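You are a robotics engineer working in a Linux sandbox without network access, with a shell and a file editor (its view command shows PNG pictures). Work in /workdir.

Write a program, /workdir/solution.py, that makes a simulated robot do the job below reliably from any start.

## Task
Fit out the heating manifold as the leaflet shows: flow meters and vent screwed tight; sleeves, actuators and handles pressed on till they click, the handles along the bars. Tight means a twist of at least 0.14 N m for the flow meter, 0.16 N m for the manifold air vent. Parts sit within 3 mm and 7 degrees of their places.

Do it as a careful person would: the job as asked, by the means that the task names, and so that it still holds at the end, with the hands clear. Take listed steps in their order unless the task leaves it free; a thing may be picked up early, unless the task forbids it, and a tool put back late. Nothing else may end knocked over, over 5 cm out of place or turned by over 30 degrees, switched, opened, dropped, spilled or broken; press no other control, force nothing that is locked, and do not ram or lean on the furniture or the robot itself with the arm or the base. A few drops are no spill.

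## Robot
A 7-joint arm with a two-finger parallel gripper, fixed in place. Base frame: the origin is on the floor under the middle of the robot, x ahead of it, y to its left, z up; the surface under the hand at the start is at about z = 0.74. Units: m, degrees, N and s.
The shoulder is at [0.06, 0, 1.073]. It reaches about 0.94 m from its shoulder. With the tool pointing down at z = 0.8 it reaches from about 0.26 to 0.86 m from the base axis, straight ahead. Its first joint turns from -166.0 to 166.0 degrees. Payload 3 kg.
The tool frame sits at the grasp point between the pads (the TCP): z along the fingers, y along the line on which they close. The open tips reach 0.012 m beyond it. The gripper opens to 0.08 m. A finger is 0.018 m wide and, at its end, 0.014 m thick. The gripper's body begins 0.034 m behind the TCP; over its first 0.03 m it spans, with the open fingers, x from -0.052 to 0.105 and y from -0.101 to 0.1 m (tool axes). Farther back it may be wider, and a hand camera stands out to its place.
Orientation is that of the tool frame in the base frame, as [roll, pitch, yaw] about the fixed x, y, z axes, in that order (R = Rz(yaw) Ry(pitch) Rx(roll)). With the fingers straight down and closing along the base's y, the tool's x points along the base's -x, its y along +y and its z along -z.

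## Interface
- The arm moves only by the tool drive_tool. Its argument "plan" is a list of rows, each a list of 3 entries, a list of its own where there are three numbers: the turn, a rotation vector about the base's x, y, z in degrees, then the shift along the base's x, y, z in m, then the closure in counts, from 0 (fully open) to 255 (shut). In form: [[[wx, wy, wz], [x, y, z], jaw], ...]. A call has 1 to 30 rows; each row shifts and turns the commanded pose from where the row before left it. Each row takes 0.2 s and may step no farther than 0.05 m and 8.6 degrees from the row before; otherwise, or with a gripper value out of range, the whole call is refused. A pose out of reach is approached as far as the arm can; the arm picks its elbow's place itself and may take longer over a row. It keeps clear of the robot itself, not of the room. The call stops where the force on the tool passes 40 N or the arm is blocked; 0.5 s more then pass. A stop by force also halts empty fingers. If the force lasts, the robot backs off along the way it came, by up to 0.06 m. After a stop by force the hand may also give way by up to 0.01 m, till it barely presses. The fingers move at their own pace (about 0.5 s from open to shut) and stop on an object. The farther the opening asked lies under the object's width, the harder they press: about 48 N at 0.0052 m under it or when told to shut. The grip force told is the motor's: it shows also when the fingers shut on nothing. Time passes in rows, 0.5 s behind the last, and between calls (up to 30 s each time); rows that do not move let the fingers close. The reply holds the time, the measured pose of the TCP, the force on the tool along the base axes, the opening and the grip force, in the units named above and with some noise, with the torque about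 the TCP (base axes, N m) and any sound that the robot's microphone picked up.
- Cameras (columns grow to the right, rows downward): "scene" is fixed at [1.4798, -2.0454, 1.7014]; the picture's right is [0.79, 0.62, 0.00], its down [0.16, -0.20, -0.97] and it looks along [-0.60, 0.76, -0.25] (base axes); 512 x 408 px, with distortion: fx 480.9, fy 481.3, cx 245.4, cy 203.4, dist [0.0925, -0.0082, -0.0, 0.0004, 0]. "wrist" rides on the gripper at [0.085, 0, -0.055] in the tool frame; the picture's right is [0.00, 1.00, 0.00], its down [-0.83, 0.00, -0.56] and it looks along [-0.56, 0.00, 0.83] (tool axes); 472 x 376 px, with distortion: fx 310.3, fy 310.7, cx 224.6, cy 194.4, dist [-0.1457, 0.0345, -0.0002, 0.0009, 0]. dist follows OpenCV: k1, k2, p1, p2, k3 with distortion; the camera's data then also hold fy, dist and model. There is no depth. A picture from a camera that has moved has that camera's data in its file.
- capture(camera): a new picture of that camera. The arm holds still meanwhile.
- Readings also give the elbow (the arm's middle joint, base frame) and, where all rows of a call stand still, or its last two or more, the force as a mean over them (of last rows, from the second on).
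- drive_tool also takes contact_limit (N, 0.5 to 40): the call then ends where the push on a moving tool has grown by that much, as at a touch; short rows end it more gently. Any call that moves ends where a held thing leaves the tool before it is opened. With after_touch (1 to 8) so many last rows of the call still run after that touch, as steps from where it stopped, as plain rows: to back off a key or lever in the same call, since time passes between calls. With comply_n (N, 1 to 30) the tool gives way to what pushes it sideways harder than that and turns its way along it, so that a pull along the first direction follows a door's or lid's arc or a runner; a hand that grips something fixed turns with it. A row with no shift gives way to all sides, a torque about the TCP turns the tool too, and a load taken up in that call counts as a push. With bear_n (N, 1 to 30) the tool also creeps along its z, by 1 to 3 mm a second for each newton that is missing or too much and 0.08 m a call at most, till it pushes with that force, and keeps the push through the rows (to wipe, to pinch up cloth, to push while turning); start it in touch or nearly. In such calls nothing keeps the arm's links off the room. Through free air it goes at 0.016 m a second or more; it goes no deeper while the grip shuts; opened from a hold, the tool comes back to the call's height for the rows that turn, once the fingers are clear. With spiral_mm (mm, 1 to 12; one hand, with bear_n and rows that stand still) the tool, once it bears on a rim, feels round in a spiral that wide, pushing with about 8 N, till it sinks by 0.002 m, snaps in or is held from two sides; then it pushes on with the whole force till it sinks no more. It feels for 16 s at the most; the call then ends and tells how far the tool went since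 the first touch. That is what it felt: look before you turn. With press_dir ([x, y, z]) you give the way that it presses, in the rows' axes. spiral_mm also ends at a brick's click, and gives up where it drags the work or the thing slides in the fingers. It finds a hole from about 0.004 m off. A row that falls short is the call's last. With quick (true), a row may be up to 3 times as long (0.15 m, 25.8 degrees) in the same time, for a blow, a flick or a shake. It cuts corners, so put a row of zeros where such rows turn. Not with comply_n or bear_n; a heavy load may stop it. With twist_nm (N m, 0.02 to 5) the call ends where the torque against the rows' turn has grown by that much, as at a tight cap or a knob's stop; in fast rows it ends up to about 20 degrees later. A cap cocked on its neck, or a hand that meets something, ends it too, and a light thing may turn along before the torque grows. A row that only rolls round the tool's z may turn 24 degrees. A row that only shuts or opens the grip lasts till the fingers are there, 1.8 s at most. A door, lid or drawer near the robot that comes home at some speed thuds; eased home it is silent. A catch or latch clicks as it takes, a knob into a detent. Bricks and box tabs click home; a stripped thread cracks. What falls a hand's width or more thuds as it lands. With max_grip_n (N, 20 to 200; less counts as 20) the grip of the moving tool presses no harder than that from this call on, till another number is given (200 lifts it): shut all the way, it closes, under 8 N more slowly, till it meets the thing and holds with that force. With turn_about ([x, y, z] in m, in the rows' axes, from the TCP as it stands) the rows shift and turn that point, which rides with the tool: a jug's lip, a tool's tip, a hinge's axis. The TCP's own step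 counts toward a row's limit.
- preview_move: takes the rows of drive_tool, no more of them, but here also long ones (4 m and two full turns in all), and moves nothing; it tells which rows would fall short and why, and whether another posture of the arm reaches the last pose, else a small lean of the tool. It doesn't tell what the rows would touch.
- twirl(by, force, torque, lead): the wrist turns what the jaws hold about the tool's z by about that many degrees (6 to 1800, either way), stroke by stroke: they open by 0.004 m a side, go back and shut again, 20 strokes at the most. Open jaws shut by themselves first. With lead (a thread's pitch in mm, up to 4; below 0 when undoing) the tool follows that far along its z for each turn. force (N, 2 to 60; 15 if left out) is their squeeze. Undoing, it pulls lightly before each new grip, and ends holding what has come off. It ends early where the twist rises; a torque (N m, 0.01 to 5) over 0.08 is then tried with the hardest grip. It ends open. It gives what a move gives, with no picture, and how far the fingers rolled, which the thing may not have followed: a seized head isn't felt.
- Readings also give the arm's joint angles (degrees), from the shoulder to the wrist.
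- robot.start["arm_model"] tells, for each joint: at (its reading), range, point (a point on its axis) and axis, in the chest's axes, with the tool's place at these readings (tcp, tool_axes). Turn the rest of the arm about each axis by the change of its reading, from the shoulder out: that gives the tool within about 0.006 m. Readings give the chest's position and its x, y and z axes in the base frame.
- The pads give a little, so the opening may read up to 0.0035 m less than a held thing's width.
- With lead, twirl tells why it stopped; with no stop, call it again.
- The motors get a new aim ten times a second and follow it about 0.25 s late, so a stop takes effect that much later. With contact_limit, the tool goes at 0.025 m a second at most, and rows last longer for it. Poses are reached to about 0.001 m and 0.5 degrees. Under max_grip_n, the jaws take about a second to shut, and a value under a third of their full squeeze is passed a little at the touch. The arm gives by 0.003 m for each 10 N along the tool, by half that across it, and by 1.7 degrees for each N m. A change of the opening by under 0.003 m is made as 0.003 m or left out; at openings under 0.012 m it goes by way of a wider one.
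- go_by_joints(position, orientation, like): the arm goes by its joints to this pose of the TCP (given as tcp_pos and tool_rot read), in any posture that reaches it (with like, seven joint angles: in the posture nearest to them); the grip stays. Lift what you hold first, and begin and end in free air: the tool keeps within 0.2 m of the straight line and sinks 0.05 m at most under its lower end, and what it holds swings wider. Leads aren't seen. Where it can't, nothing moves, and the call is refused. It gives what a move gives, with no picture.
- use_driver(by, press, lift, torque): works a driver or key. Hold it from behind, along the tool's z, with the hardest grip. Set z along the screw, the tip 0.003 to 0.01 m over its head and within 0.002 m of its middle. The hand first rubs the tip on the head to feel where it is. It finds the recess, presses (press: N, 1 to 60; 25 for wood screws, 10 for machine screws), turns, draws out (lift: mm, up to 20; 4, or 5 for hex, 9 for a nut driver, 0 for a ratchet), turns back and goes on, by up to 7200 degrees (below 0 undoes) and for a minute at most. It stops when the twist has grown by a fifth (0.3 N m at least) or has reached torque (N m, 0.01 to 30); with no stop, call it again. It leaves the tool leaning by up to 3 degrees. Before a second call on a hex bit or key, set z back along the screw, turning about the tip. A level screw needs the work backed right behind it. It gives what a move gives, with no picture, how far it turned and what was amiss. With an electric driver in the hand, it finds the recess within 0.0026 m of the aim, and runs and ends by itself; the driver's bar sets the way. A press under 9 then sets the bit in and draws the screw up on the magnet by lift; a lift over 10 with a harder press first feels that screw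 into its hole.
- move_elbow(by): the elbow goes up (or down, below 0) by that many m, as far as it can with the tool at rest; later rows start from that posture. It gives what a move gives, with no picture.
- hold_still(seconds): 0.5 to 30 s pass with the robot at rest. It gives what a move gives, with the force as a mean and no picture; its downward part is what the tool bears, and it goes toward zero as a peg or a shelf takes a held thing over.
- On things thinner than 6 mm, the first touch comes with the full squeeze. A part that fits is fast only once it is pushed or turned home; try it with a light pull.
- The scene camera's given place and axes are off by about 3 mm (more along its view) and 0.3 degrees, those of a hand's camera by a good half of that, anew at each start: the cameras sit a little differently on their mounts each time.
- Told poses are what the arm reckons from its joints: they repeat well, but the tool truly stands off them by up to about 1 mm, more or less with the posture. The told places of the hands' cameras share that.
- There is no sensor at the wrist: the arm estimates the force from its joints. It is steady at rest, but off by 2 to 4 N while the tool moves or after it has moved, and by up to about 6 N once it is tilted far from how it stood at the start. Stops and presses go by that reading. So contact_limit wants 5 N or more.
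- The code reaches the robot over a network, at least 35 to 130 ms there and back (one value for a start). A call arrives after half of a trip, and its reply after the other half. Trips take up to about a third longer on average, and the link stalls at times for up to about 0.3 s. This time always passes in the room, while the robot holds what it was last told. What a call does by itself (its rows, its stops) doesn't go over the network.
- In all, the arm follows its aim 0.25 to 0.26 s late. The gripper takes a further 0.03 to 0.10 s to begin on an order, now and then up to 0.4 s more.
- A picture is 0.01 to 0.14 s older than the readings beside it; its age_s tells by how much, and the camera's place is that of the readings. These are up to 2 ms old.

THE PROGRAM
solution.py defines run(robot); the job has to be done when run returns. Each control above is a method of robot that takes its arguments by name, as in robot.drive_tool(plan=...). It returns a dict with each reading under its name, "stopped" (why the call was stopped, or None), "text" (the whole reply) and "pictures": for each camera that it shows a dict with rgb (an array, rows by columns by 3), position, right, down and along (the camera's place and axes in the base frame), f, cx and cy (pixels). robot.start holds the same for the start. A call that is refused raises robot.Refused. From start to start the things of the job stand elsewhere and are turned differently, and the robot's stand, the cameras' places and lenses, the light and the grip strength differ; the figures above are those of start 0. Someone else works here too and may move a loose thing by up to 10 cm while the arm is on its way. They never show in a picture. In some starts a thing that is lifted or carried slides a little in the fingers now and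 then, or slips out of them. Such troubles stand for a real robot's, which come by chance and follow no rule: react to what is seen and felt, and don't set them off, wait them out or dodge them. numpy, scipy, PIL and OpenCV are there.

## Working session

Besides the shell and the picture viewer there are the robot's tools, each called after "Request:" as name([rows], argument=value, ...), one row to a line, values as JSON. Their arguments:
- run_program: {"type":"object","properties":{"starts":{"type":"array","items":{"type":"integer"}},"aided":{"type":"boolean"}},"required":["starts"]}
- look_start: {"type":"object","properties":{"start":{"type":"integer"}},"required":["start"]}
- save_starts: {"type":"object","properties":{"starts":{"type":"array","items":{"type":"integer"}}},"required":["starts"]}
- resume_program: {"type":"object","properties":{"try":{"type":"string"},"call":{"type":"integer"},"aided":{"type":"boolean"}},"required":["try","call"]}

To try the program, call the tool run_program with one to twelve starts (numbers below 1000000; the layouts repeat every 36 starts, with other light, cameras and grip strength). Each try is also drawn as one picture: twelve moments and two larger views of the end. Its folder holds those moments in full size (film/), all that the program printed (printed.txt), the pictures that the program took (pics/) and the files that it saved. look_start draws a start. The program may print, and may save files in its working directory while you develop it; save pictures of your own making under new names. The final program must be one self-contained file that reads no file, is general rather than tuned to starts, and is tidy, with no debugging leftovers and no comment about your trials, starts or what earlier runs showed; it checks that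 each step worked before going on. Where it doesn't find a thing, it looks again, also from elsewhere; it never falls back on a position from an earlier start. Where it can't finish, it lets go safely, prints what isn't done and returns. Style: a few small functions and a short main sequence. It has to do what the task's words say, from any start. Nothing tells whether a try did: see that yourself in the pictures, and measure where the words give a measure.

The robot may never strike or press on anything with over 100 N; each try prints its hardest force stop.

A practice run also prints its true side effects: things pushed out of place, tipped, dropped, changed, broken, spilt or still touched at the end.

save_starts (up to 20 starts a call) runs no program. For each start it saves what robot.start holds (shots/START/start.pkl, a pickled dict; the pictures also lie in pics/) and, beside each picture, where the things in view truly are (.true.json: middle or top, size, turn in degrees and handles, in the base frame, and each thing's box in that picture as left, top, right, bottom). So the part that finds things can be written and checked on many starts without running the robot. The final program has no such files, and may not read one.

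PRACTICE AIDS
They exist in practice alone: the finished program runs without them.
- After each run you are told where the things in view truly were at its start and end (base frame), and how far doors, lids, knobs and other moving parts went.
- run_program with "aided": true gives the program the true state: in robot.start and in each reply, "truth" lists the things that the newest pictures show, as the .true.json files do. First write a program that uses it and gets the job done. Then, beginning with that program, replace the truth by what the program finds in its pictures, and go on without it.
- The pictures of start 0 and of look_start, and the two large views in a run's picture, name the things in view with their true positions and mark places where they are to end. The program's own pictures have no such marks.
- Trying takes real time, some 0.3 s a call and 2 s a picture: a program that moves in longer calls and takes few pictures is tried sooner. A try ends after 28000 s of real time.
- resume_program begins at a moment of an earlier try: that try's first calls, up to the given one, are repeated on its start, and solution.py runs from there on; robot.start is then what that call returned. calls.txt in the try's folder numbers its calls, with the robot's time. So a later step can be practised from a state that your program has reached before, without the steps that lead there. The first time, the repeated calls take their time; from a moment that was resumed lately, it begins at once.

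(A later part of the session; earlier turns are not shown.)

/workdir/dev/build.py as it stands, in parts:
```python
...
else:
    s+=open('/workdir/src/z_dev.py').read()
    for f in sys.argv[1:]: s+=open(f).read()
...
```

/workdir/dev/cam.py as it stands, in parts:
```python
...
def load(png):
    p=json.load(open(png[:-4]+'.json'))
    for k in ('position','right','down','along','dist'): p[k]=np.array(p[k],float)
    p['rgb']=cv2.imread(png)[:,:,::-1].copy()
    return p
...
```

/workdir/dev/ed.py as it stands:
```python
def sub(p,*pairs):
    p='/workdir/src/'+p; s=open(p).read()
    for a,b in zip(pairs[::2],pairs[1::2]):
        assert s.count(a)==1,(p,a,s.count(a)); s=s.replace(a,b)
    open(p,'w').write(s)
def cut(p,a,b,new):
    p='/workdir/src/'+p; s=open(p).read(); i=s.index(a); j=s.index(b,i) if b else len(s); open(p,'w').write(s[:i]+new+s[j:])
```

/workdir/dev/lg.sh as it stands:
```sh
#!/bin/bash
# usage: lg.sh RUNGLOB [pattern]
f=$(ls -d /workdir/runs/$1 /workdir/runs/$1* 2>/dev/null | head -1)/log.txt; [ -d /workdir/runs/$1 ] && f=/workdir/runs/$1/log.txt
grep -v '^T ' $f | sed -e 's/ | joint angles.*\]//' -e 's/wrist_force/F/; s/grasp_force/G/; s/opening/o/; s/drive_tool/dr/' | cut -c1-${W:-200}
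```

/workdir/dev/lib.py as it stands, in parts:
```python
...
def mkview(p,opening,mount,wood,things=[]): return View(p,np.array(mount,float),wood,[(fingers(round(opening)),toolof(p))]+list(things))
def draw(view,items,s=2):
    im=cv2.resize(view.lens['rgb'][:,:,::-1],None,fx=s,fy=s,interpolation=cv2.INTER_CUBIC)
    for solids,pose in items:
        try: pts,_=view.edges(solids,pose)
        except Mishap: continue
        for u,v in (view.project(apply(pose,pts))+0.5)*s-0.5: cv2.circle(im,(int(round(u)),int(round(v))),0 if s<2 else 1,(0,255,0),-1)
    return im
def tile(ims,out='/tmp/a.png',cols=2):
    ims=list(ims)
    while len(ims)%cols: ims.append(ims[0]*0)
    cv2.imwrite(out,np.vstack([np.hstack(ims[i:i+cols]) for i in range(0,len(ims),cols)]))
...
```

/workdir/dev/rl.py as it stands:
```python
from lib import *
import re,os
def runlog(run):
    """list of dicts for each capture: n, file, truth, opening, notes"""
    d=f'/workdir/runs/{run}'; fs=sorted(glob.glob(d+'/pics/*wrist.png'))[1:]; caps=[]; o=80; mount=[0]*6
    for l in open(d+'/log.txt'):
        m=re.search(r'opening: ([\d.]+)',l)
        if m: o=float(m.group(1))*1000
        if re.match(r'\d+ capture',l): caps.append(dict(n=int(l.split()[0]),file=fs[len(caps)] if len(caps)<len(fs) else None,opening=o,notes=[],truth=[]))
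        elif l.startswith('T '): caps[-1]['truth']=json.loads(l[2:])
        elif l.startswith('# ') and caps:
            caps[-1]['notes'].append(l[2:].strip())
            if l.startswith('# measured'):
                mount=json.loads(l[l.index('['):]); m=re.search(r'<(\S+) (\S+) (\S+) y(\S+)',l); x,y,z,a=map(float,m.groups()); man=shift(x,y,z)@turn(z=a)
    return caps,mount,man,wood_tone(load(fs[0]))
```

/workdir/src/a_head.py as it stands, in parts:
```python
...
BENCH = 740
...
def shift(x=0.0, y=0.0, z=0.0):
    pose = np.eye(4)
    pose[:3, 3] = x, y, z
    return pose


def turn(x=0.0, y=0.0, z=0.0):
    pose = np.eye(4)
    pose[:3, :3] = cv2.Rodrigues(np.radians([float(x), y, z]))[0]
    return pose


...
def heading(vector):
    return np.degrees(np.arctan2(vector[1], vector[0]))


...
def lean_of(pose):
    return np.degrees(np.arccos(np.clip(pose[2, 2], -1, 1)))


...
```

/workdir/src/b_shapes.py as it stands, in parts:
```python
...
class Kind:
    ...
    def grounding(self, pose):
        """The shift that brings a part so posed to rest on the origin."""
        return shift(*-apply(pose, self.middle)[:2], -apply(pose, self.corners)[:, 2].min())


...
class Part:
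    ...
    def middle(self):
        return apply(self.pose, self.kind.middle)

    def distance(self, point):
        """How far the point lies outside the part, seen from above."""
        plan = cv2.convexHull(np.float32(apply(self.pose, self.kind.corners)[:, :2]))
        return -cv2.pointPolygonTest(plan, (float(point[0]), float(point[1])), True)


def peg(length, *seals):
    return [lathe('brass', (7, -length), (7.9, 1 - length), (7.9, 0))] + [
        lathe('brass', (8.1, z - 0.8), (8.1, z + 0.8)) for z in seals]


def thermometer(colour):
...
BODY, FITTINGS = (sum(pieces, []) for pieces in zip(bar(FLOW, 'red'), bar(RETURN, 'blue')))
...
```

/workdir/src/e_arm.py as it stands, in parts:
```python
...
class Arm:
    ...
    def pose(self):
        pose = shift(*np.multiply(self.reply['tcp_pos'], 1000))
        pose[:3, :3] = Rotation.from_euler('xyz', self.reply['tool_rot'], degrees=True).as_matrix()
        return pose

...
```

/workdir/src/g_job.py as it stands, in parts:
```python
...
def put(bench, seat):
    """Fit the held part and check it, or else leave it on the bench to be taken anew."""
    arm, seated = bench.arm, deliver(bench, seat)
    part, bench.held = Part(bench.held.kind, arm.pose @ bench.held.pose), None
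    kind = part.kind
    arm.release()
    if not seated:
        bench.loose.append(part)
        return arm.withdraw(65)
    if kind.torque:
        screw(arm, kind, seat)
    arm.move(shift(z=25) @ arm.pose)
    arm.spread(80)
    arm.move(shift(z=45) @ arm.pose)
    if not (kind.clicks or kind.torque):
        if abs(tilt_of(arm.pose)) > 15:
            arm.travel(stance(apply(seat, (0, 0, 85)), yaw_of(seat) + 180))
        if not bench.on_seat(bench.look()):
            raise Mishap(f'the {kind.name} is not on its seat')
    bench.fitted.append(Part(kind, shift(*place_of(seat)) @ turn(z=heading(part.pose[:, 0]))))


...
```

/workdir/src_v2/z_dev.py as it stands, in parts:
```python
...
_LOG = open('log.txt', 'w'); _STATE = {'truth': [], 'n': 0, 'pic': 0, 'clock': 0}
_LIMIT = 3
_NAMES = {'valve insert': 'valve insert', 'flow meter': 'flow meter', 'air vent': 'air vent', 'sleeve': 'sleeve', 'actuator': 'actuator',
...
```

```bash
cd /workdir/dev && python3 - <<'E'
from ed import *
sub('b_shapes.py','''        return -cv2.pointPolygonTest(plan, (float(point[0]), float(point[1])), True)
''','''        return -cv2.pointPolygonTest(plan, (float(point[0]), float(point[1])), True)

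    def settled(self):
        """The part as it comes to rest on the bench when it is let go."""
        lean = min(self.kind.leans, key=lambda lean: abs(lean - lean_of(self.pose)))
        attitude = turn(z=heading(self.pose[:, 2]) + 90 if lean % 180 else heading(self.pose[:, 0])) @ turn(x=lean)
        return Part(self.kind, shift(*self.middle[:2], BENCH) @ self.kind.grounding(attitude) @ attitude)
''')
sub('g_job.py','bench.loose.append(part)','bench.loose.append(part.settled())')
sub('z_dev.py','_LIMIT = 3','_LIMIT = 5')
E
cd .. && python3 dev/build.py
```

```text
1333 lines
```

Request:
run_program(starts=[1,16,6,11], aided=true)

```text
start 1: the program ran to its end; ended at 1321 s after 469 calls; force stops 4, the hardest at 41 N; side effects: none; picture: runs/015_start1/film.png
truly, at the start (base frame, m): valve insert middle [0.488, 0.212, 0.761], turned -74.0 degrees; valve insert middle [0.506, 0.147, 0.761], turned -57.0 degrees; valve insert middle [0.525, 0.081, 0.761], turned -40.0 degrees; red thermometer middle [0.618, 0.249, 0.757], turned -74.0 degrees; blue thermometer middle [0.637, 0.184, 0.757], turned -74.0 degrees; valve actuator middle [0.819, -0.226, 0.767], turned -118.0 degrees; flow meter middle [0.553, 0.231, 0.777], turned -74.0 degrees; locking sleeve middle [0.54, -0.27, 0.755], turned -60.0 degrees; valve actuator middle [0.776, -0.441, 0.767], turned -68.0 degrees; flow meter middle [0.572, 0.165, 0.777], turned -74.0 degrees; locking sleeve middle [0.687, -0.344, 0.755], turned -115.0 degrees; valve actuator middle [0.846, -0.416, 0.767], turned -119.0 degrees; flow meter middle [0.59, 0.1, 0.777], turned -74.0 degrees; locking sleeve middle [0.61, -0.368, 0.755], turned -76.0 degrees; manifold air vent middle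 [0.656, 0.119, 0.778], turned -74.0 degrees; red butterfly handle middle [0.435, -0.301, 0.751], turned -94.0 degrees
truly, at the end (base frame, m): red thermometer middle [0.583, -0.018, 0.831], turned -60.0 degrees; blue thermometer middle [0.687, -0.018, 0.831], turned -44.0 degrees; valve actuator middle [0.687, -0.075, 0.848], turned -54.0 degrees; locking sleeve middle [0.583, -0.185, 0.835], turned -167.0 degrees; valve actuator middle [0.687, -0.185, 0.848], turned -84.0 degrees; locking sleeve middle [0.583, -0.13, 0.835], turned -61.0 degrees; valve actuator middle [0.687, -0.13, 0.848], turned -135.0 degrees; locking sleeve middle [0.583, -0.075, 0.835], turned -20.0 degrees; manifold air vent middle [0.583, -0.243, 0.853], turned -54.0 degrees; red butterfly handle middle [0.583, 0.045, 0.835], turned -90.0 degrees; blue butterfly handle middle [0.687, 0.045, 0.835], turned 90.0 degrees; drilled parts board middle [0.572, 0.165, 0.749], turned -74.0 degrees; manifold leaflet middle [0.936, 0.255, 0.873], turned -83.0 degrees
Looking again, as the flow meter is not where it was seen.
The manifold is fitted out.
real 3355 s

start 16: the program ran to its end; ended at 981 s after 357 calls; force stops 0; side effects: none; picture: runs/015_start16/film.png
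truly, at the start (base frame, m): valve insert middle [0.188, 0.6, 0.761], turned -17.0 degrees; valve insert middle [0.253, 0.58, 0.761], turned 0.0 degrees; valve insert middle [0.318, 0.56, 0.761], turned 17.0 degrees; red thermometer middle [0.227, 0.73, 0.757], turned -17.0 degrees; blue thermometer middle [0.292, 0.71, 0.757], turned -17.0 degrees; valve actuator middle [0.736, 0.438, 0.767], turned -48.0 degrees; flow meter middle [0.207, 0.665, 0.777], turned -17.0 degrees; locking sleeve middle [0.594, 0.242, 0.755], turned -79.0 degrees; valve actuator middle [0.786, 0.359, 0.767], turned -20.0 degrees; flow meter middle [0.272, 0.645, 0.777], turned -17.0 degrees; locking sleeve middle [0.639, 0.322, 0.755], turned -28.0 degrees; valve actuator middle [0.814, 0.238, 0.767], turned -25.0 degrees; flow meter middle [0.337, 0.625, 0.777], turned -17.0 degrees; locking sleeve middle [0.637, 0.195, 0.755], turned -16.0 degrees; manifold air vent middle [0.357, 0.69, 0.778], turned -17.0 degrees; red butterfly handle middle [0.436, 0.243, 0.751], turned -50.0 degrees
truly, at the end (base frame, m): valve insert middle [0.546, 0.426, 0.835], turned 7.0 degrees; valve insert middle [0.507, 0.464, 0.835], turned -45.0 degrees; valve insert middle [0.468, 0.503, 0.835], turned 75.0 degrees; red thermometer middle [0.227, 0.73, 0.757], turned -17.0 degrees; blue thermometer middle [0.292, 0.71, 0.757], turned -17.0 degrees; valve actuator middle [0.736, 0.438, 0.767], turned -48.0 degrees; flow meter middle [0.472, 0.352, 0.851], turned -9.0 degrees; locking sleeve middle [0.594, 0.242, 0.755], turned -79.0 degrees; valve actuator middle [0.786, 0.359, 0.767], turned -20.0 degrees; flow meter middle [0.433, 0.391, 0.851], turned 11.0 degrees; locking sleeve middle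 [0.639, 0.322, 0.755], turned -28.0 degrees; valve actuator middle [0.814, 0.238, 0.767], turned -25.0 degrees; flow meter middle [0.337, 0.625, 0.777], turned -17.0 degrees; locking sleeve middle [0.637, 0.195, 0.755], turned -16.0 degrees; manifold air vent middle [0.357, 0.69, 0.778], turned -17.0 degrees; red butterfly handle middle [0.436, 0.243, 0.751], turned -50.0 degrees
Looking again, as the flow meter is not where it was seen.
Looking again, as the red handle is not where it was seen.
Looking again, as the flow meter is not where it was seen.
Looking again, as the flow meter is not where it was seen.
Looking again, as the flow meter is not where it was seen.
Looking again, as the flow meter is not where it was seen.
Traceback (most recent call last):
  File "solution.py", line 1256, in fit_out
    take(bench, part, seat)
    ~~~~^^^^^^^^^^^^^^^^^^^
  File "solution.py", line 1051, in take
    arm, (tool, opening) = bench.arm, approach(bench, part, seat)
                                      ~~~~~~~~^^^^^^^^^^^^^^^^^^^
  File "solution.py", line 1044, in approach
    bench.inspect(part, shift(z=65) @ tool)
    ~~~~~~~~~~~~~^^^^^^^^^^^^^^^^^^^^^^^^^^
  File "solution.py", line 924, in inspect
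    raise Mishap(f'the {part.kind.name} is not where it was seen')
<run_path>.Mishap: the flow meter is not where it was seen

During handling of the above exception, another exception occurred:

Traceback (most recent call last):
  File "solution.py", line 1330, in run
    try: _run(_Proxy(robot))
         ~~~~^^^^^^^^^^^^^^^
  File "solution.py", line 1272, in run
    fit_out(bench)
    ~~~~~~~^^^^^^^
  File "solution.py", line 1260, in fit_out
    note('MISHAP', trouble)  #DEV
    ~~~~^^^^^^^^^^^^^^^^^^^
  File "solution.py", line 1305, in note
    if _STATE['mishaps'] > _LIMIT: raise RuntimeError('too many mishaps')
                                   ^^^^^^^^^^^^^^^^^^^^^^^^^^^^^^^^^^^^^^
RuntimeError: too many mishaps
real 2361 s

start 6: the program ran to its end; ended at 1244 s after 456 calls; force stops 0; side effects: none; picture: runs/015_start6/film.png
truly, at the start (base frame, m): valve actuator middle [0.74, 0.46, 0.767], turned -12.0 degrees; locking sleeve middle [0.695, 0.23, 0.755], turned -33.0 degrees; valve actuator middle [0.818, 0.321, 0.767], turned -10.0 degrees; locking sleeve middle [0.826, 0.229, 0.755], turned -41.0 degrees; valve actuator middle [0.918, 0.263, 0.767], turned -7.0 degrees; locking sleeve middle [0.74, 0.078, 0.755], turned -77.0 degrees; red butterfly handle middle [0.649, 0.166, 0.751], turned -9.0 degrees; blue butterfly handle middle [0.734, 0.264, 0.751], turned -44.0 degrees
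truly, at the end (base frame, m): red thermometer middle [0.425, 0.4, 0.831], turned 4.0 degrees; blue thermometer middle [0.499, 0.473, 0.831], turned 15.0 degrees; valve actuator middle [0.578, 0.394, 0.848], turned -87.0 degrees; locking sleeve middle [0.504, 0.32, 0.835], turned -28.0 degrees; valve actuator middle [0.539, 0.433, 0.848], turned -69.0 degrees; valve actuator middle [0.617, 0.355, 0.848], turned -23.0 degrees; manifold air vent middle [0.584, 0.241, 0.853], turned 16.0 degrees; red butterfly handle middle [0.38, 0.444, 0.835], turned 135.0 degrees; blue butterfly handle middle [0.454, 0.518, 0.835], turned -45.0 degrees; drilled parts board middle [0.269, 0.591, 0.749], turned -8.0 degrees; manifold leaflet middle [0.495, 0.799, 0.873], turned -33.0 degrees
Trying again, as out of sight.
Trying again, as out of sight.
Trying again, as out of sight.
Trying again, as out of sight.
Looking again, as the actuator cannot be put down.
The manifold is fitted out.
real 3172 s

start 11: the program ran to its end; ended at 1464 s after 588 calls; force stops 0; side effects: none; picture: runs/015_start11/film.png
truly, at the start (base frame, m): valve insert middle [0.177, 0.656, 0.761], turned -58.0 degrees; valve insert middle [0.212, 0.598, 0.761], turned -41.0 degrees; valve insert middle [0.248, 0.54, 0.761], turned -24.0 degrees; red thermometer middle [0.293, 0.727, 0.757], turned -58.0 degrees; blue thermometer middle [0.328, 0.669, 0.757], turned -58.0 degrees; valve actuator middle [0.795, 0.383, 0.767], turned -41.0 degrees; flow meter middle [0.235, 0.691, 0.777], turned -58.0 degrees; locking sleeve middle [0.52, 0.202, 0.755], turned -28.0 degrees; valve actuator middle [0.76, 0.241, 0.767], turned -63.0 degrees; flow meter middle [0.27, 0.633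, 0.777], turned -58.0 degrees; locking sleeve middle [0.806, 0.2, 0.755], turned -50.0 degrees; valve actuator middle [0.894, 0.262, 0.767], turned -58.0 degrees; flow meter middle [0.306, 0.575, 0.777], turned -58.0 degrees; locking sleeve middle [0.792, 0.103, 0.755], turned -55.0 degrees; manifold air vent middle [0.364, 0.611, 0.778], turned -58.0 degrees; red butterfly handle middle [0.555, 0.077, 0.751], turned -11.0 degrees
truly, at the end (base frame, m): red thermometer middle [0.424, 0.4, 0.831], turned -36.0 degrees; blue thermometer middle [0.498, 0.474, 0.831], turned -46.0 degrees; valve actuator middle [0.539, 0.433, 0.848], turned -113.0 degrees; locking sleeve middle [0.465, 0.359, 0.835], turned 56.0 degrees; valve actuator middle [0.578, 0.394, 0.848], turned -18.0 degrees; locking sleeve middle [0.504, 0.32, 0.835], turned -14.0 degrees; valve actuator middle [0.617, 0.355, 0.848], turned -75.0 degrees; locking sleeve middle [0.543, 0.282, 0.835], turned 28.0 degrees; manifold air vent middle [0.584, 0.241, 0.853], turned 167.0 degrees; red butterfly handle middle [0.38, 0.444, 0.835], turned 119.0 degrees; blue butterfly handle middle [0.454, 0.518, 0.835], turned -45.0 degrees; drilled parts board middle [0.27, 0.633, 0.749], turned -58.0 degrees; manifold leaflet middle [0.591, 0.771, 0.873], turned -41.0 degrees
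Looking again, as stopped in row 6: the held thing left the tool; the commanded pose is now the measured one.
Looking again, as stopped in row 3: the held thing left the tool; the commanded pose is now the measured one.
Trying again, as something is under the air vent.
Trying again, as out of sight.
Trying again, as out of sight.
Trying again, as something is under the air vent.
Looking again, as the air vent cannot be put down.
The manifold is fitted out.
real 3696 s
```

```bash
cd /workdir; W=190 dev/lg.sh 015_start11 | tail -32 | sed -e 's/F: \[/F[/' | cut -c1-175
```

```text
565 dr {'plan': 5, 'contact_limit': 7} t=1422.5 p=[453.9, 517.3, 840.0] r=[-179.8, 0.0, -45.0] F[0.6, -0.2, 2.0] | o: 0.0191 | G: 44.0 | stopped in row 5: the force on the too
# gap 1.85 [-0.14, 0.12, 1.85]
566 dr {'plan': 14, 'bear_n': 30, 'press_dir': [0, 0, -1]} t=1425.9 p=[454.1, 517.2, 838.3] r=[-179.7, 0.0, -44.6] F[-4.4, -8.6, 28.3] | mean force: [-4.92, -8.93, 27.06] | o:
567 dr {'plan': 1} t=1427.7 p=[454.1, 517.2, 838.3] r=[-179.7, 0.0, -44.6] F[1.1, -1.1, 1.4] | mean force: [1.14, -1.09, 1.46] | o: 0.03 | G: 0.2
568 dr {'plan': 1} t=1428.4 p=[453.8, 517.4, 849.5] r=[179.9, 0.0, -44.6] F[1.4, -1.1, 0.5] | o: 0.03 | G: 0.2
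569 dr {'plan': 1} t=1429.2 p=[454.8, 516.4, 862.4] r=[-179.7, 0.0, -44.7] F[0.0, 0.1, 0.5] | o: 0.03 | G: 0.1
570 dr {'plan': 2} t=1430.2 p=[454.2, 516.2, 908.3] r=[-179.7, 0.0, -44.7] F[0.7, 0.2, 0.0] | o: 0.08 | G: 0.1
# plan red handle 4.98 <556.3 74.7 755.0 y-10.1 l180> 0.00 38
571 dr {'plan': 22} t=1435.4 p=[556.2, 74.6, 969.4] r=[180.0, -0.2, 170.0] F[0.7, -0.1, 0.7] | o: 0.0449 | G: 0.1
572 dr {'plan': 4} t=1436.8 p=[555.9, 74.6, 820.1] r=[-180.0, 0.1, 169.6] F[1.2, -0.8, 0.8] | o: 0.0449 | G: 0.1
573 capture
# identify red handle 0:1.91 89:0.93 179:1.38 0:1.93 <554.6 76.0 740.0 y169.1 l0.0> | err [-0.4, -1.0, -0.2] yaw -11.0 tilt 0
# exposure 1
# plan red handle 5.03 <554.6 76.0 755.0 y-10.9 l180> 0.00 38
574 dr {'plan': 2} t=1439.6 p=[554.8, 76.3, 800.2] r=[180.0, 0.1, 169.2] F[1.1, 0.2, 1.4] | o: 0.0378 | G: 0.1
575 dr {'plan': 12, 'contact_limit': 7} t=1442.6 p=[554.8, 76.2, 754.8] r=[180.0, 0.1, 169.2] F[1.3, -0.4, 0.6] | o: 0.0378 | G: 0.2
576 dr {'plan': 1, 'max_grip_n': 45} t=1443.5 p=[554.7, 76.2, 754.8] r=[180.0, 0.1, 169.2] F[1.2, -0.4, 0.7] | mean force: [1.25, -0.43, 0.64] | o: 0.0191 | G: 43.8
577 dr {'plan': 3} t=1444.7 p=[554.4, 76.1, 774.6] r=[180.0, 0.1, 169.2] F[0.3, 0.3, 1.4] | o: 0.0191 | G: 43.7
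578 dr {'plan': 25} t=1450.3 p=[380.9, 444.7, 886.5] r=[180.0, 0.2, -45.2] F[0.2, 0.6, 0.4] | o: 0.0183 | G: 43.8
579 capture
# held 0.28 <379.8 445.3 870.0 y-45.2 l0.4> before 0.29 slid 2.17 lean 0.30 | err [-1.1, 0.2, -1.2] yaw 119.0 tilt 0
# seat 0.59 <-0.3 0.1 0.0 y-0.0 l0.0>
580 dr {'plan': 2} t=1452.3 p=[380.3, 443.1, 853.8] r=[-179.9, -0.3, -44.8] F[1.5, -0.2, 0.1] | o: 0.0183 | G: 43.8
581 dr {'plan': 5, 'contact_limit': 7} t=1454.0 p=[380.4, 443.6, 840.7] r=[-180.0, 0.1, -44.8] F[-0.6, 0.1, 4.6] | o: 0.0183 | G: 44.4 | stopped in row 5: the force on the too
# gap 1.88 [0.0, 0.02, 1.88]
582 dr {'plan': 14, 'bear_n': 30, 'press_dir': [0, 0, -1]} t=1457.4 p=[380.3, 443.8, 839.5] r=[-179.8, 0.1, -44.8] F[-6.3, -8.3, 29.5] | mean force: [-5.76, -7.48, 27.48] | o:
583 dr {'plan': 1} t=1459.2 p=[380.2, 443.8, 839.4] r=[-179.9, 0.1, -44.8] F[-0.4, 0.2, 3.0] | mean force: [-0.27, 0.12, 2.82] | o: 0.0296 | G: 0.1
584 dr {'plan': 1} t=1459.9 p=[380.8, 443.2, 851.6] r=[-179.9, 0.1, -44.8] F[-0.3, 0.7, 0.0] | o: 0.0296 | G: 0.0
585 dr {'plan': 1} t=1460.7 p=[379.9, 444.3, 864.5] r=[-179.9, 0.1, -44.8] F[0.9, 0.5, -0.4] | o: 0.0296 | G: 0.1
586 dr {'plan': 2} t=1462.1 p=[379.9, 443.8, 909.4] r=[-180.0, 0.1, -44.8] F[1.1, -0.5, 0.5] | o: 0.08 | G: 0.0
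587 dr {'plan': 1} t=1462.9 p=[379.9, 443.8, 909.3] r=[-180.0, 0.1, -44.8] F[1.1, -0.6, 0.5] | mean force: [1.03, -0.55, 0.53] | o: 0.08 | G: 0.0
588 dr {'plan': 4} t=1464.2 p=[379.9, 443.5, 970.7] r=[-180.0, 0.1, -44.8] F[-0.4, 0.4, 0.5] | o: 0.08 | G: 0.1
```

```bash
cd /workdir && W=170 dev/lg.sh 015_start16 | grep -B4 'MISHAP' | grep -v '^--' | grep -v ' dr ' | cut -c1-150; echo; W=170 dev/lg.sh 015_start1 | grep -B4 'MISHAP' | grep -v ' dr '; W=200 dev/lg.sh 015_start1 | grep -E '^# twirl' | cut -c1-70; echo;  W=170 dev/lg.sh 015_start6 | grep -B8 -m1 'RETRY'
```

```text
153 capture
# identify flow meter 0:0.47 99:0.95 0:0.18 <355.9 601.4 772.7 y56.6 l99> | err [3.2, -13.3, -7.2] yaw -17.0 tilt 0
# exposure 1
# MISHAP the flow meter is not where it was seen
169 capture
# identify red handle 0:0.91 89:0.84 179:0.93 0:0.97 <-60.3 859.9 740.0 y44.0 l0.0> | err [-496.3, 616.9, -0.3] yaw -50.0 tilt 0
# exposure 1
# MISHAP the red handle is not where it was seen
184 capture
# identify flow meter 0:0.46 98:1.17 0:0.33 <358.0 605.8 772.7 y55.6 l99> | err [5.5, -8.6, -7.2] yaw -17.0 tilt 0
# exposure 1
# MISHAP the flow meter is not where it was seen
204 capture
# identify flow meter 0:0.79 99:0.54 99:0.99 <361.3 610.4 772.7 y59.1 l99> | err [8.2, -5.0, -7.2] yaw -17.0 tilt 0
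# exposure 1
# MISHAP the flow meter is not where it was seen
281 capture
# identify flow meter 0:0.52 99:0.96 0:0.96 <338.2 623.7 758.0 y3.1 l0.0> | err [1.2, -1.3, 0.0] yaw -17.0 tilt 0
# exposure 1
# MISHAP the flow meter is not where it was seen
357 capture
# identify flow meter 0:0.52 98:1.10 0:0.31 <358.6 606.2 772.7 y56.1 l99> | err [6.0, -8.3, -7.2] yaw -17.0 tilt 0
# exposure 1
# MISHAP the flow meter is not where it was seen
  File "solution.py", line 1272, in run
    fit_out(bench)
    ~~~~~~~^^^^^^^
  File "solution.py", line 1260, in fit_out
    note('MISHAP', trouble)  #DEV

206 capture
# identify flow meter 0:0.48 99:0.94 0:0.81 <589.3 96.9 758.0 y-68.2 l0.0> | err [-0.7, -3.1, -0.0] yaw -74.0 tilt 0
# exposure 1
# MISHAP the flow meter is not where it was seen
# twirl None <583.0 -185.2 864.6 y-90.6 l179>
# twirl the twist at the wrist rose to the torque asked for <582.9 -18
# twirl None <583.2 -131.0 864.1 y-90.7 l180>
# twirl the force on the tool passed its limit at 40 N (the readings a
# twirl the force on the tool passed its limit at 40 N (the readings a
# twirl the force on the tool passed its limit at 40 N (the readings a
# twirl the twist at the wrist rose to the torque asked for <580.3 -13
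# twirl None <583.3 -75.4 864.4 y-91.0 l180>
# twirl the twist at the wrist rose to the torque asked for <583.2 -75
# twirl None <583.1 -243.3 866.1 y-90.8 l179>
# twirl the twist at the wrist rose to the torque asked for <583.0 -24

# plan actuator 469.33 <910.9 261.0 787.3 y-164.7 l140> -40.00 59
49 dr {'plan': 2} t=151.4 p=[911.1, 260.8, 832.6] r=[-179.8, -40.2, 15.1] F: [0.2, -0.4, -2.3] | o: 0.059 | G: 0.0
50 dr {'plan': 12, 'contact_limit': 7} t=154.4 p=[911.2, 260.9, 787.1] r=[-179.8, -39.7, 15.2] F: [0.5, 1.3, -2.3] | o: 0.059 | G: 0.0
51 dr {'plan': 1, 'max_grip_n': 45} t=155.4 p=[911.1, 260.9, 786.9] r=[-179.8, -39.7, 15.2] F: [1.2, 3.3, -1.6] | mean force: [1.08, 2.72, -1.83] | o: 0.04 | G: 36.4
52 dr {'plan': 3} t=156.6 p=[911.4, 261.0, 806.9] r=[-179.9, -39.6, 15.2] F: [2.2, -0.4, -3.6] | o: 0.04 | G: 36.0
53 dr {'plan': 30} t=164.2 p=[322.4, 333.0, 839.4] r=[179.8, -39.8, -42.0] F: [-0.6, -0.2, -1.3] | o: 0.04 | G: 36.1
54 dr {'plan': 2} t=165.4 p=[298.1, 336.4, 827.1] r=[179.8, -39.7, -44.4] F: [-0.6, -1.1, -2.5] | o: 0.04 | G: 36.1
55 capture
# RETRY out of sight
```

```bash
cd /workdir/dev && cat > t.py <<'E'
from rl import *
ims=[]
for r,ns in (('015_start16',(153,281,169)),('015_start1',(206,)),('015_start6',(55,)),('015_start11',(579,))):
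    caps,mount,man,wood=runlog(r)
    for n in ns:
        c=[c for c in caps if c['n']==n][0]; v=mkview(load(c['file']),c['opening'],mount,wood,[(BODY,man),(FITTINGS,man)]); ims.append(draw(v,[],1))
tile(ims,cols=3)
E
python3 t.py; cd ..; W=150 dev/lg.sh 015_start11 | awk '/MISHAP/{n++} n<=2' | tail -7;  W=150 dev/lg.sh 015_start11 | grep -B8 -m1 MISHAP | cut -c1-130; W=150 dev/lg.sh 015_start11 | awk '/MISHAP/{n++} n==2' | grep -A70 -m1 '# plan' | grep -v capture | cut -c1-140 | head -48
```

```text
356 dr {'plan': 2} t=960.1 p=[410.1, 224.9, 804.6] r=[-179.9, 42.8, -45.0] F: [0.7, -0.3, -0.9] | o: 0.0328 | G: 39.9
357 dr {'plan': 1} t=960.8 p=[411.1, 225.9, 803.9] r=[-180.0, 43.4, -44.5] F: [0.8, 0.6, 0.2] | o: 0.0328 | G: 39.7
358 dr {'plan': 1} t=961.6 p=[410.7, 225.7, 803.9] r=[-179.7, 42.9, -44.8] F: [0.6, 2.1, 3.2] | o: 0.0328 | G: 40.7
359 dr {'plan': 6, 'contact_limit': 7} t=962.6 p=[410.7, 225.5, 803.9] r=[-180.0, 42.8, -45.0] F: [0.0, 0.9, 0.5] | o: 0.0328 | G: 40.1 | stopped in r
# RETRY something is under the air vent
360 dr {'plan': 3} t=963.7 p=[409.4, 225.7, 824.3] r=[-180.0, 42.9, -45.0] F: [0.4, 0.8, -1.4] | o: 0.0328 | G: 40.1
361 dr {'plan': 1} t=964.5 p=[410.8, 225.6, 849.0] r=[180.0, 42.8, -45.0] F: [0.3, 0.7, -1.6] | o: 0.0328 | G: 39.8
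189 dr {'plan': 2} t=599.1 p=[363.4, 611.1, 834.4] r=[179.8, 0.1, -75.0] F: [0.0, -1.0, 1.3] | o: 0.0519 | G: 0.0
190 dr {'plan': 1} t=600.0 p=[363.9, 609.5, 833.4] r=[180.0, -0.1, -74.7] F: [0.0, -1.0, -0.4] | o: 0.0519 | G: 0.1
191 dr {'plan': 1} t=600.8 p=[364.0, 611.1, 834.1] r=[180.0, -0.1, -74.7] F: [-0.2, -0.2, 0.5] | o: 0.0519 | G: 0.1
192 dr {'plan': 1} t=601.5 p=[363.6, 610.3, 833.9] r=[-179.6, 0.1, -75.2] F: [-0.2, -0.3, 0.7] | o: 0.0519 | G: 0.1
193 dr {'plan': 12, 'contact_limit': 7} t=604.5 p=[363.8, 610.6, 789.9] r=[-180.0, -0.1, -75.2] F: [0.2, 0.2, 0.7] | o: 0.0519 | G
194 dr {'plan': 1, 'max_grip_n': 45} t=606.0 p=[363.8, 610.6, 789.8] r=[180.0, -0.1, -74.7] F: [0.5, -0.7, 1.4] | mean force: [0.4
195 dr {'plan': 3} t=607.1 p=[363.6, 610.1, 809.0] r=[180.0, -0.2, -74.7] F: [1.0, -0.2, -0.8] | o: 0.0339 | G: 43.6
196 dr {'plan': 24} t=608.9 p=[395.3, 557.0, 886.2] r=[179.7, 0.0, -71.1] F: [-0.5, -0.1, 1.3] | o: 0.0 | G: 34.1 | stopped in row
# MISHAP stopped in row 6: the held thing left the tool; the commanded pose is now the measured one
# plan air vent 932.55 <390.8 552.3 762.4 y156.3 l140> -40.00 41
308 dr {'plan': 10} t=847.6 p=[391.0, 552.0, 970.6] r=[-180.0, -40.2, -23.3] F: [-0.3, -0.9, 0.2] | o: 0.0449 | G: 0.0
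309 dr {'plan': 4} t=849.0 p=[390.6, 552.9, 828.1] r=[-179.9, -40.1, -23.7] F: [-1.5, -1.8, 1.4] | o: 0.0449 | G: 0.0
# identify air vent 0:0.55 87:1.30 87:1.28 <379.3 559.1 755.7 y64.4 l88> | err [-0.5, -1.6, 0.4] yaw -115.0 tilt 88
# exposure 1.00
# plan air vent 907.10 <392.1 553.0 765.6 y154.4 l140> -40.00 46
311 dr {'plan': 2} t=851.4 p=[391.8, 552.8, 810.4] r=[179.9, -39.8, -25.6] F: [-0.5, -0.2, 1.3] | o: 0.0449 | G: 0.1
312 dr {'plan': 12, 'contact_limit': 7} t=854.4 p=[391.7, 552.5, 765.7] r=[179.8, -39.8, -25.6] F: [0.3, -1.4, 1.3] | o: 0.0449 | G: 0.0
313 dr {'plan': 1, 'max_grip_n': 45} t=855.9 p=[391.7, 552.4, 765.7] r=[179.8, -39.8, -25.5] F: [0.3, -1.6, 1.1] | mean force: [0.3, -1.61, 
314 dr {'plan': 3} t=857.0 p=[391.9, 551.6, 785.9] r=[-179.7, -39.9, -25.9] F: [-1.1, -1.6, -1.0] | o: 0.0308 | G: 43.8
315 dr {'plan': 30} t=875.0 p=[415.0, 235.0, 889.3] r=[179.8, -40.1, 142.9] F: [0.0, 1.0, -0.3] | o: 0.0308 | G: 43.3
316 dr {'plan': 4} t=876.4 p=[416.2, 223.2, 805.3] r=[179.2, -40.0, 135.7] F: [0.6, 0.5, 0.2] | o: 0.0308 | G: 43.5
# held 0.35 <425.9 213.8 791.9 y46.2 l115> before 0.06 slid 12.54 lean 26.88 | err [0.9, -0.1, -8.6] yaw 6.0 tilt 126
318 dr {'plan': 2} t=878.6 p=[414.8, 221.1, 785.7] r=[-179.6, -40.0, 134.9] F: [0.6, 0.9, -0.6] | o: 0.0308 | G: 43.4
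319 dr {'plan': 6, 'contact_limit': 7} t=879.9 p=[415.4, 221.3, 779.7] r=[-179.6, -40.0, 134.9] F: [0.4, -0.2, -0.6] | o: 0.0308 | G: 43.7 |
320 dr {'plan': 1} t=880.9 p=[415.4, 221.2, 779.7] r=[179.8, -39.9, 135.3] F: [0.8, 0.0, -0.1] | mean force: [0.69, -0.04, -0.2] | o: 0.0417
321 dr {'plan': 3} t=882.0 p=[415.1, 220.8, 800.1] r=[179.8, -39.9, 135.3] F: [0.1, 1.3, -0.4] | o: 0.0417 | G: 0.0
322 dr {'plan': 1} t=882.8 p=[415.7, 221.4, 844.1] r=[179.9, -39.8, 135.1] F: [-0.6, 1.0, 0.4] | o: 0.0417 | G: 0.0
# plan air vent 165.67 <404.1 232.5 756.7 y135.1 l140> -40.00 52
323 dr {'plan': 28} t=901.3 p=[402.8, 231.3, 970.2] r=[179.9, -40.3, -44.6] F: [-0.8, -0.7, 0.6] | o: 0.0519 | G: 0.1
324 dr {'plan': 4} t=902.7 p=[403.9, 232.5, 821.8] r=[-179.9, -39.9, -45.1] F: [-0.4, -1.8, 0.8] | o: 0.0519 | G: 0.0
# identify air vent 0:0.92 87:1.69 87:1.70 <435.2 199.8 755.7 y-132.8 l88> | err [-0.6, -0.5, 0.4] yaw 50.0 tilt 88
# exposure 1
# plan air vent 173.84 <411.0 222.2 759.3 y137.2 l130> -50.00 52
326 dr {'plan': 6} t=911.9 p=[411.3, 222.3, 970.5] r=[-179.8, -49.8, -43.2] F: [-2.1, -1.7, -0.2] | o: 0.0519 | G: 0.0
327 dr {'plan': 4} t=913.3 p=[410.9, 222.7, 824.4] r=[-179.8, -50.0, -42.9] F: [-1.4, -1.4, 1.4] | o: 0.0519 | G: 0.0
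# identify air vent 0:0.93 87:1.67 87:1.67 <434.9 199.7 755.7 y-133.1 l88> | err [-0.8, -0.5, 0.4] yaw 50.0 tilt 88
# exposure 1
# plan air vent 167.78 <412.3 220.9 756.8 y136.9 l140> -40.00 52
329 dr {'plan': 6} t=922.1 p=[412.7, 219.8, 970.3] r=[179.9, -40.1, -43.1] F: [-0.3, -1.6, 0.1] | o: 0.0519 | G: 0.0
330 dr {'plan': 4} t=923.4 p=[411.4, 221.3, 821.1] r=[180.0, -40.2, -43.2] F: [-1.4, -0.8, 1.0] | o: 0.0519 | G: 0.1
331 dr {'plan': 2} t=924.4 p=[413.1, 220.7, 802.2] r=[180.0, -39.7, -43.1] F: [-0.6, -0.8, 0.3] | o: 0.0519 | G: 0.0
332 dr {'plan': 1} t=925.1 p=[412.1, 221.5, 802.2] r=[179.9, -40.2, -43.1] F: [-0.3, -1.3, 0.3] | o: 0.0519 | G: 0.1
333 dr {'plan': 1} t=925.9 p=[412.6, 220.8, 801.2] r=[179.9, -39.8, -42.7] F: [0.6, -1.2, 0.3] | o: 0.0519 | G: 0.0
334 dr {'plan': 12, 'contact_limit': 7} t=928.9 p=[412.3, 220.9, 757.4] r=[179.9, -39.9, -43.3] F: [-0.7, -1.4, 1.9] | o: 0.0519 | G: 0.1
335 dr {'plan': 1, 'max_grip_n': 45} t=930.3 p=[412.2, 220.8, 757.5] r=[179.9, -39.9, -43.3] F: [-0.8, -1.5, 1.9] | mean force: [-0.8, -1.53
336 dr {'plan': 3} t=931.5 p=[412.1, 220.4, 777.1] r=[179.9, -39.8, -43.3] F: [0.0, -0.9, -1.0] | o: 0.0335 | G: 44.4
337 dr {'plan': 19} t=935.9 p=[410.7, 226.0, 823.6] r=[-179.6, 42.6, -44.7] F: [1.5, 1.4, -0.9] | o: 0.0335 | G: 43.5
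# held 0.55 <411.9 225.5 791.9 y-135.6 l6.6> before 0.53 slid 1.68 lean 1.12 | err [-1.9, -0.1, -1.0] yaw 95.0 tilt 5
339 dr {'plan': 2} t=938.7 p=[410.9, 224.7, 803.4] r=[179.7, 43.6, -45.2] F: [-0.2, 1.0, -2.0] | o: 0.0335 | G: 44.3
340 dr {'plan': 1} t=939.5 p=[410.1, 226.5, 804.2] r=[-179.6, 43.0, -44.8] F: [-0.1, 0.6, -0.8] | o: 0.0335 | G: 44.5
341 dr {'plan': 1} t=940.2 p=[411.0, 225.2, 804.2] r=[179.8, 43.0, -45.1] F: [0.3, 1.3, 3.6] | o: 0.0331 | G: 41.1
342 dr {'plan': 1} t=941.1 p=[410.9, 225.3, 804.2] r=[179.9, 42.9, -45.0] F: [0.2, -0.8, 3.2] | o: 0.0328 | G: 40.1
343 dr {'plan': 6, 'contact_limit': 7} t=942.0 p=[410.8, 224.9, 804.2] r=[179.8, 43.0, -44.7] F: [-1.0, -1.1, 1.5] | o: 0.0328 | G: 40.1 | s
# RETRY something is under the air vent
344 dr {'plan': 3} t=943.2 p=[410.2, 225.6, 823.9] r=[180.0, 43.0, -44.6] F: [0.6, -0.3, -1.6] | o: 0.0328 | G: 39.8
345 dr {'plan': 1} t=943.9 p=[410.5, 224.8, 849.4] r=[179.9, 43.0, -44.6] F: [0.3, 0.8, -1.2] | o: 0.0328 | G: 40.0
346 dr {'plan': 7} t=946.0 p=[411.4, 225.6, 823.8] r=[-179.9, 43.0, -45.1] F: [0.8, 0.8, -1.0] | o: 0.0328 | G: 40.5
```

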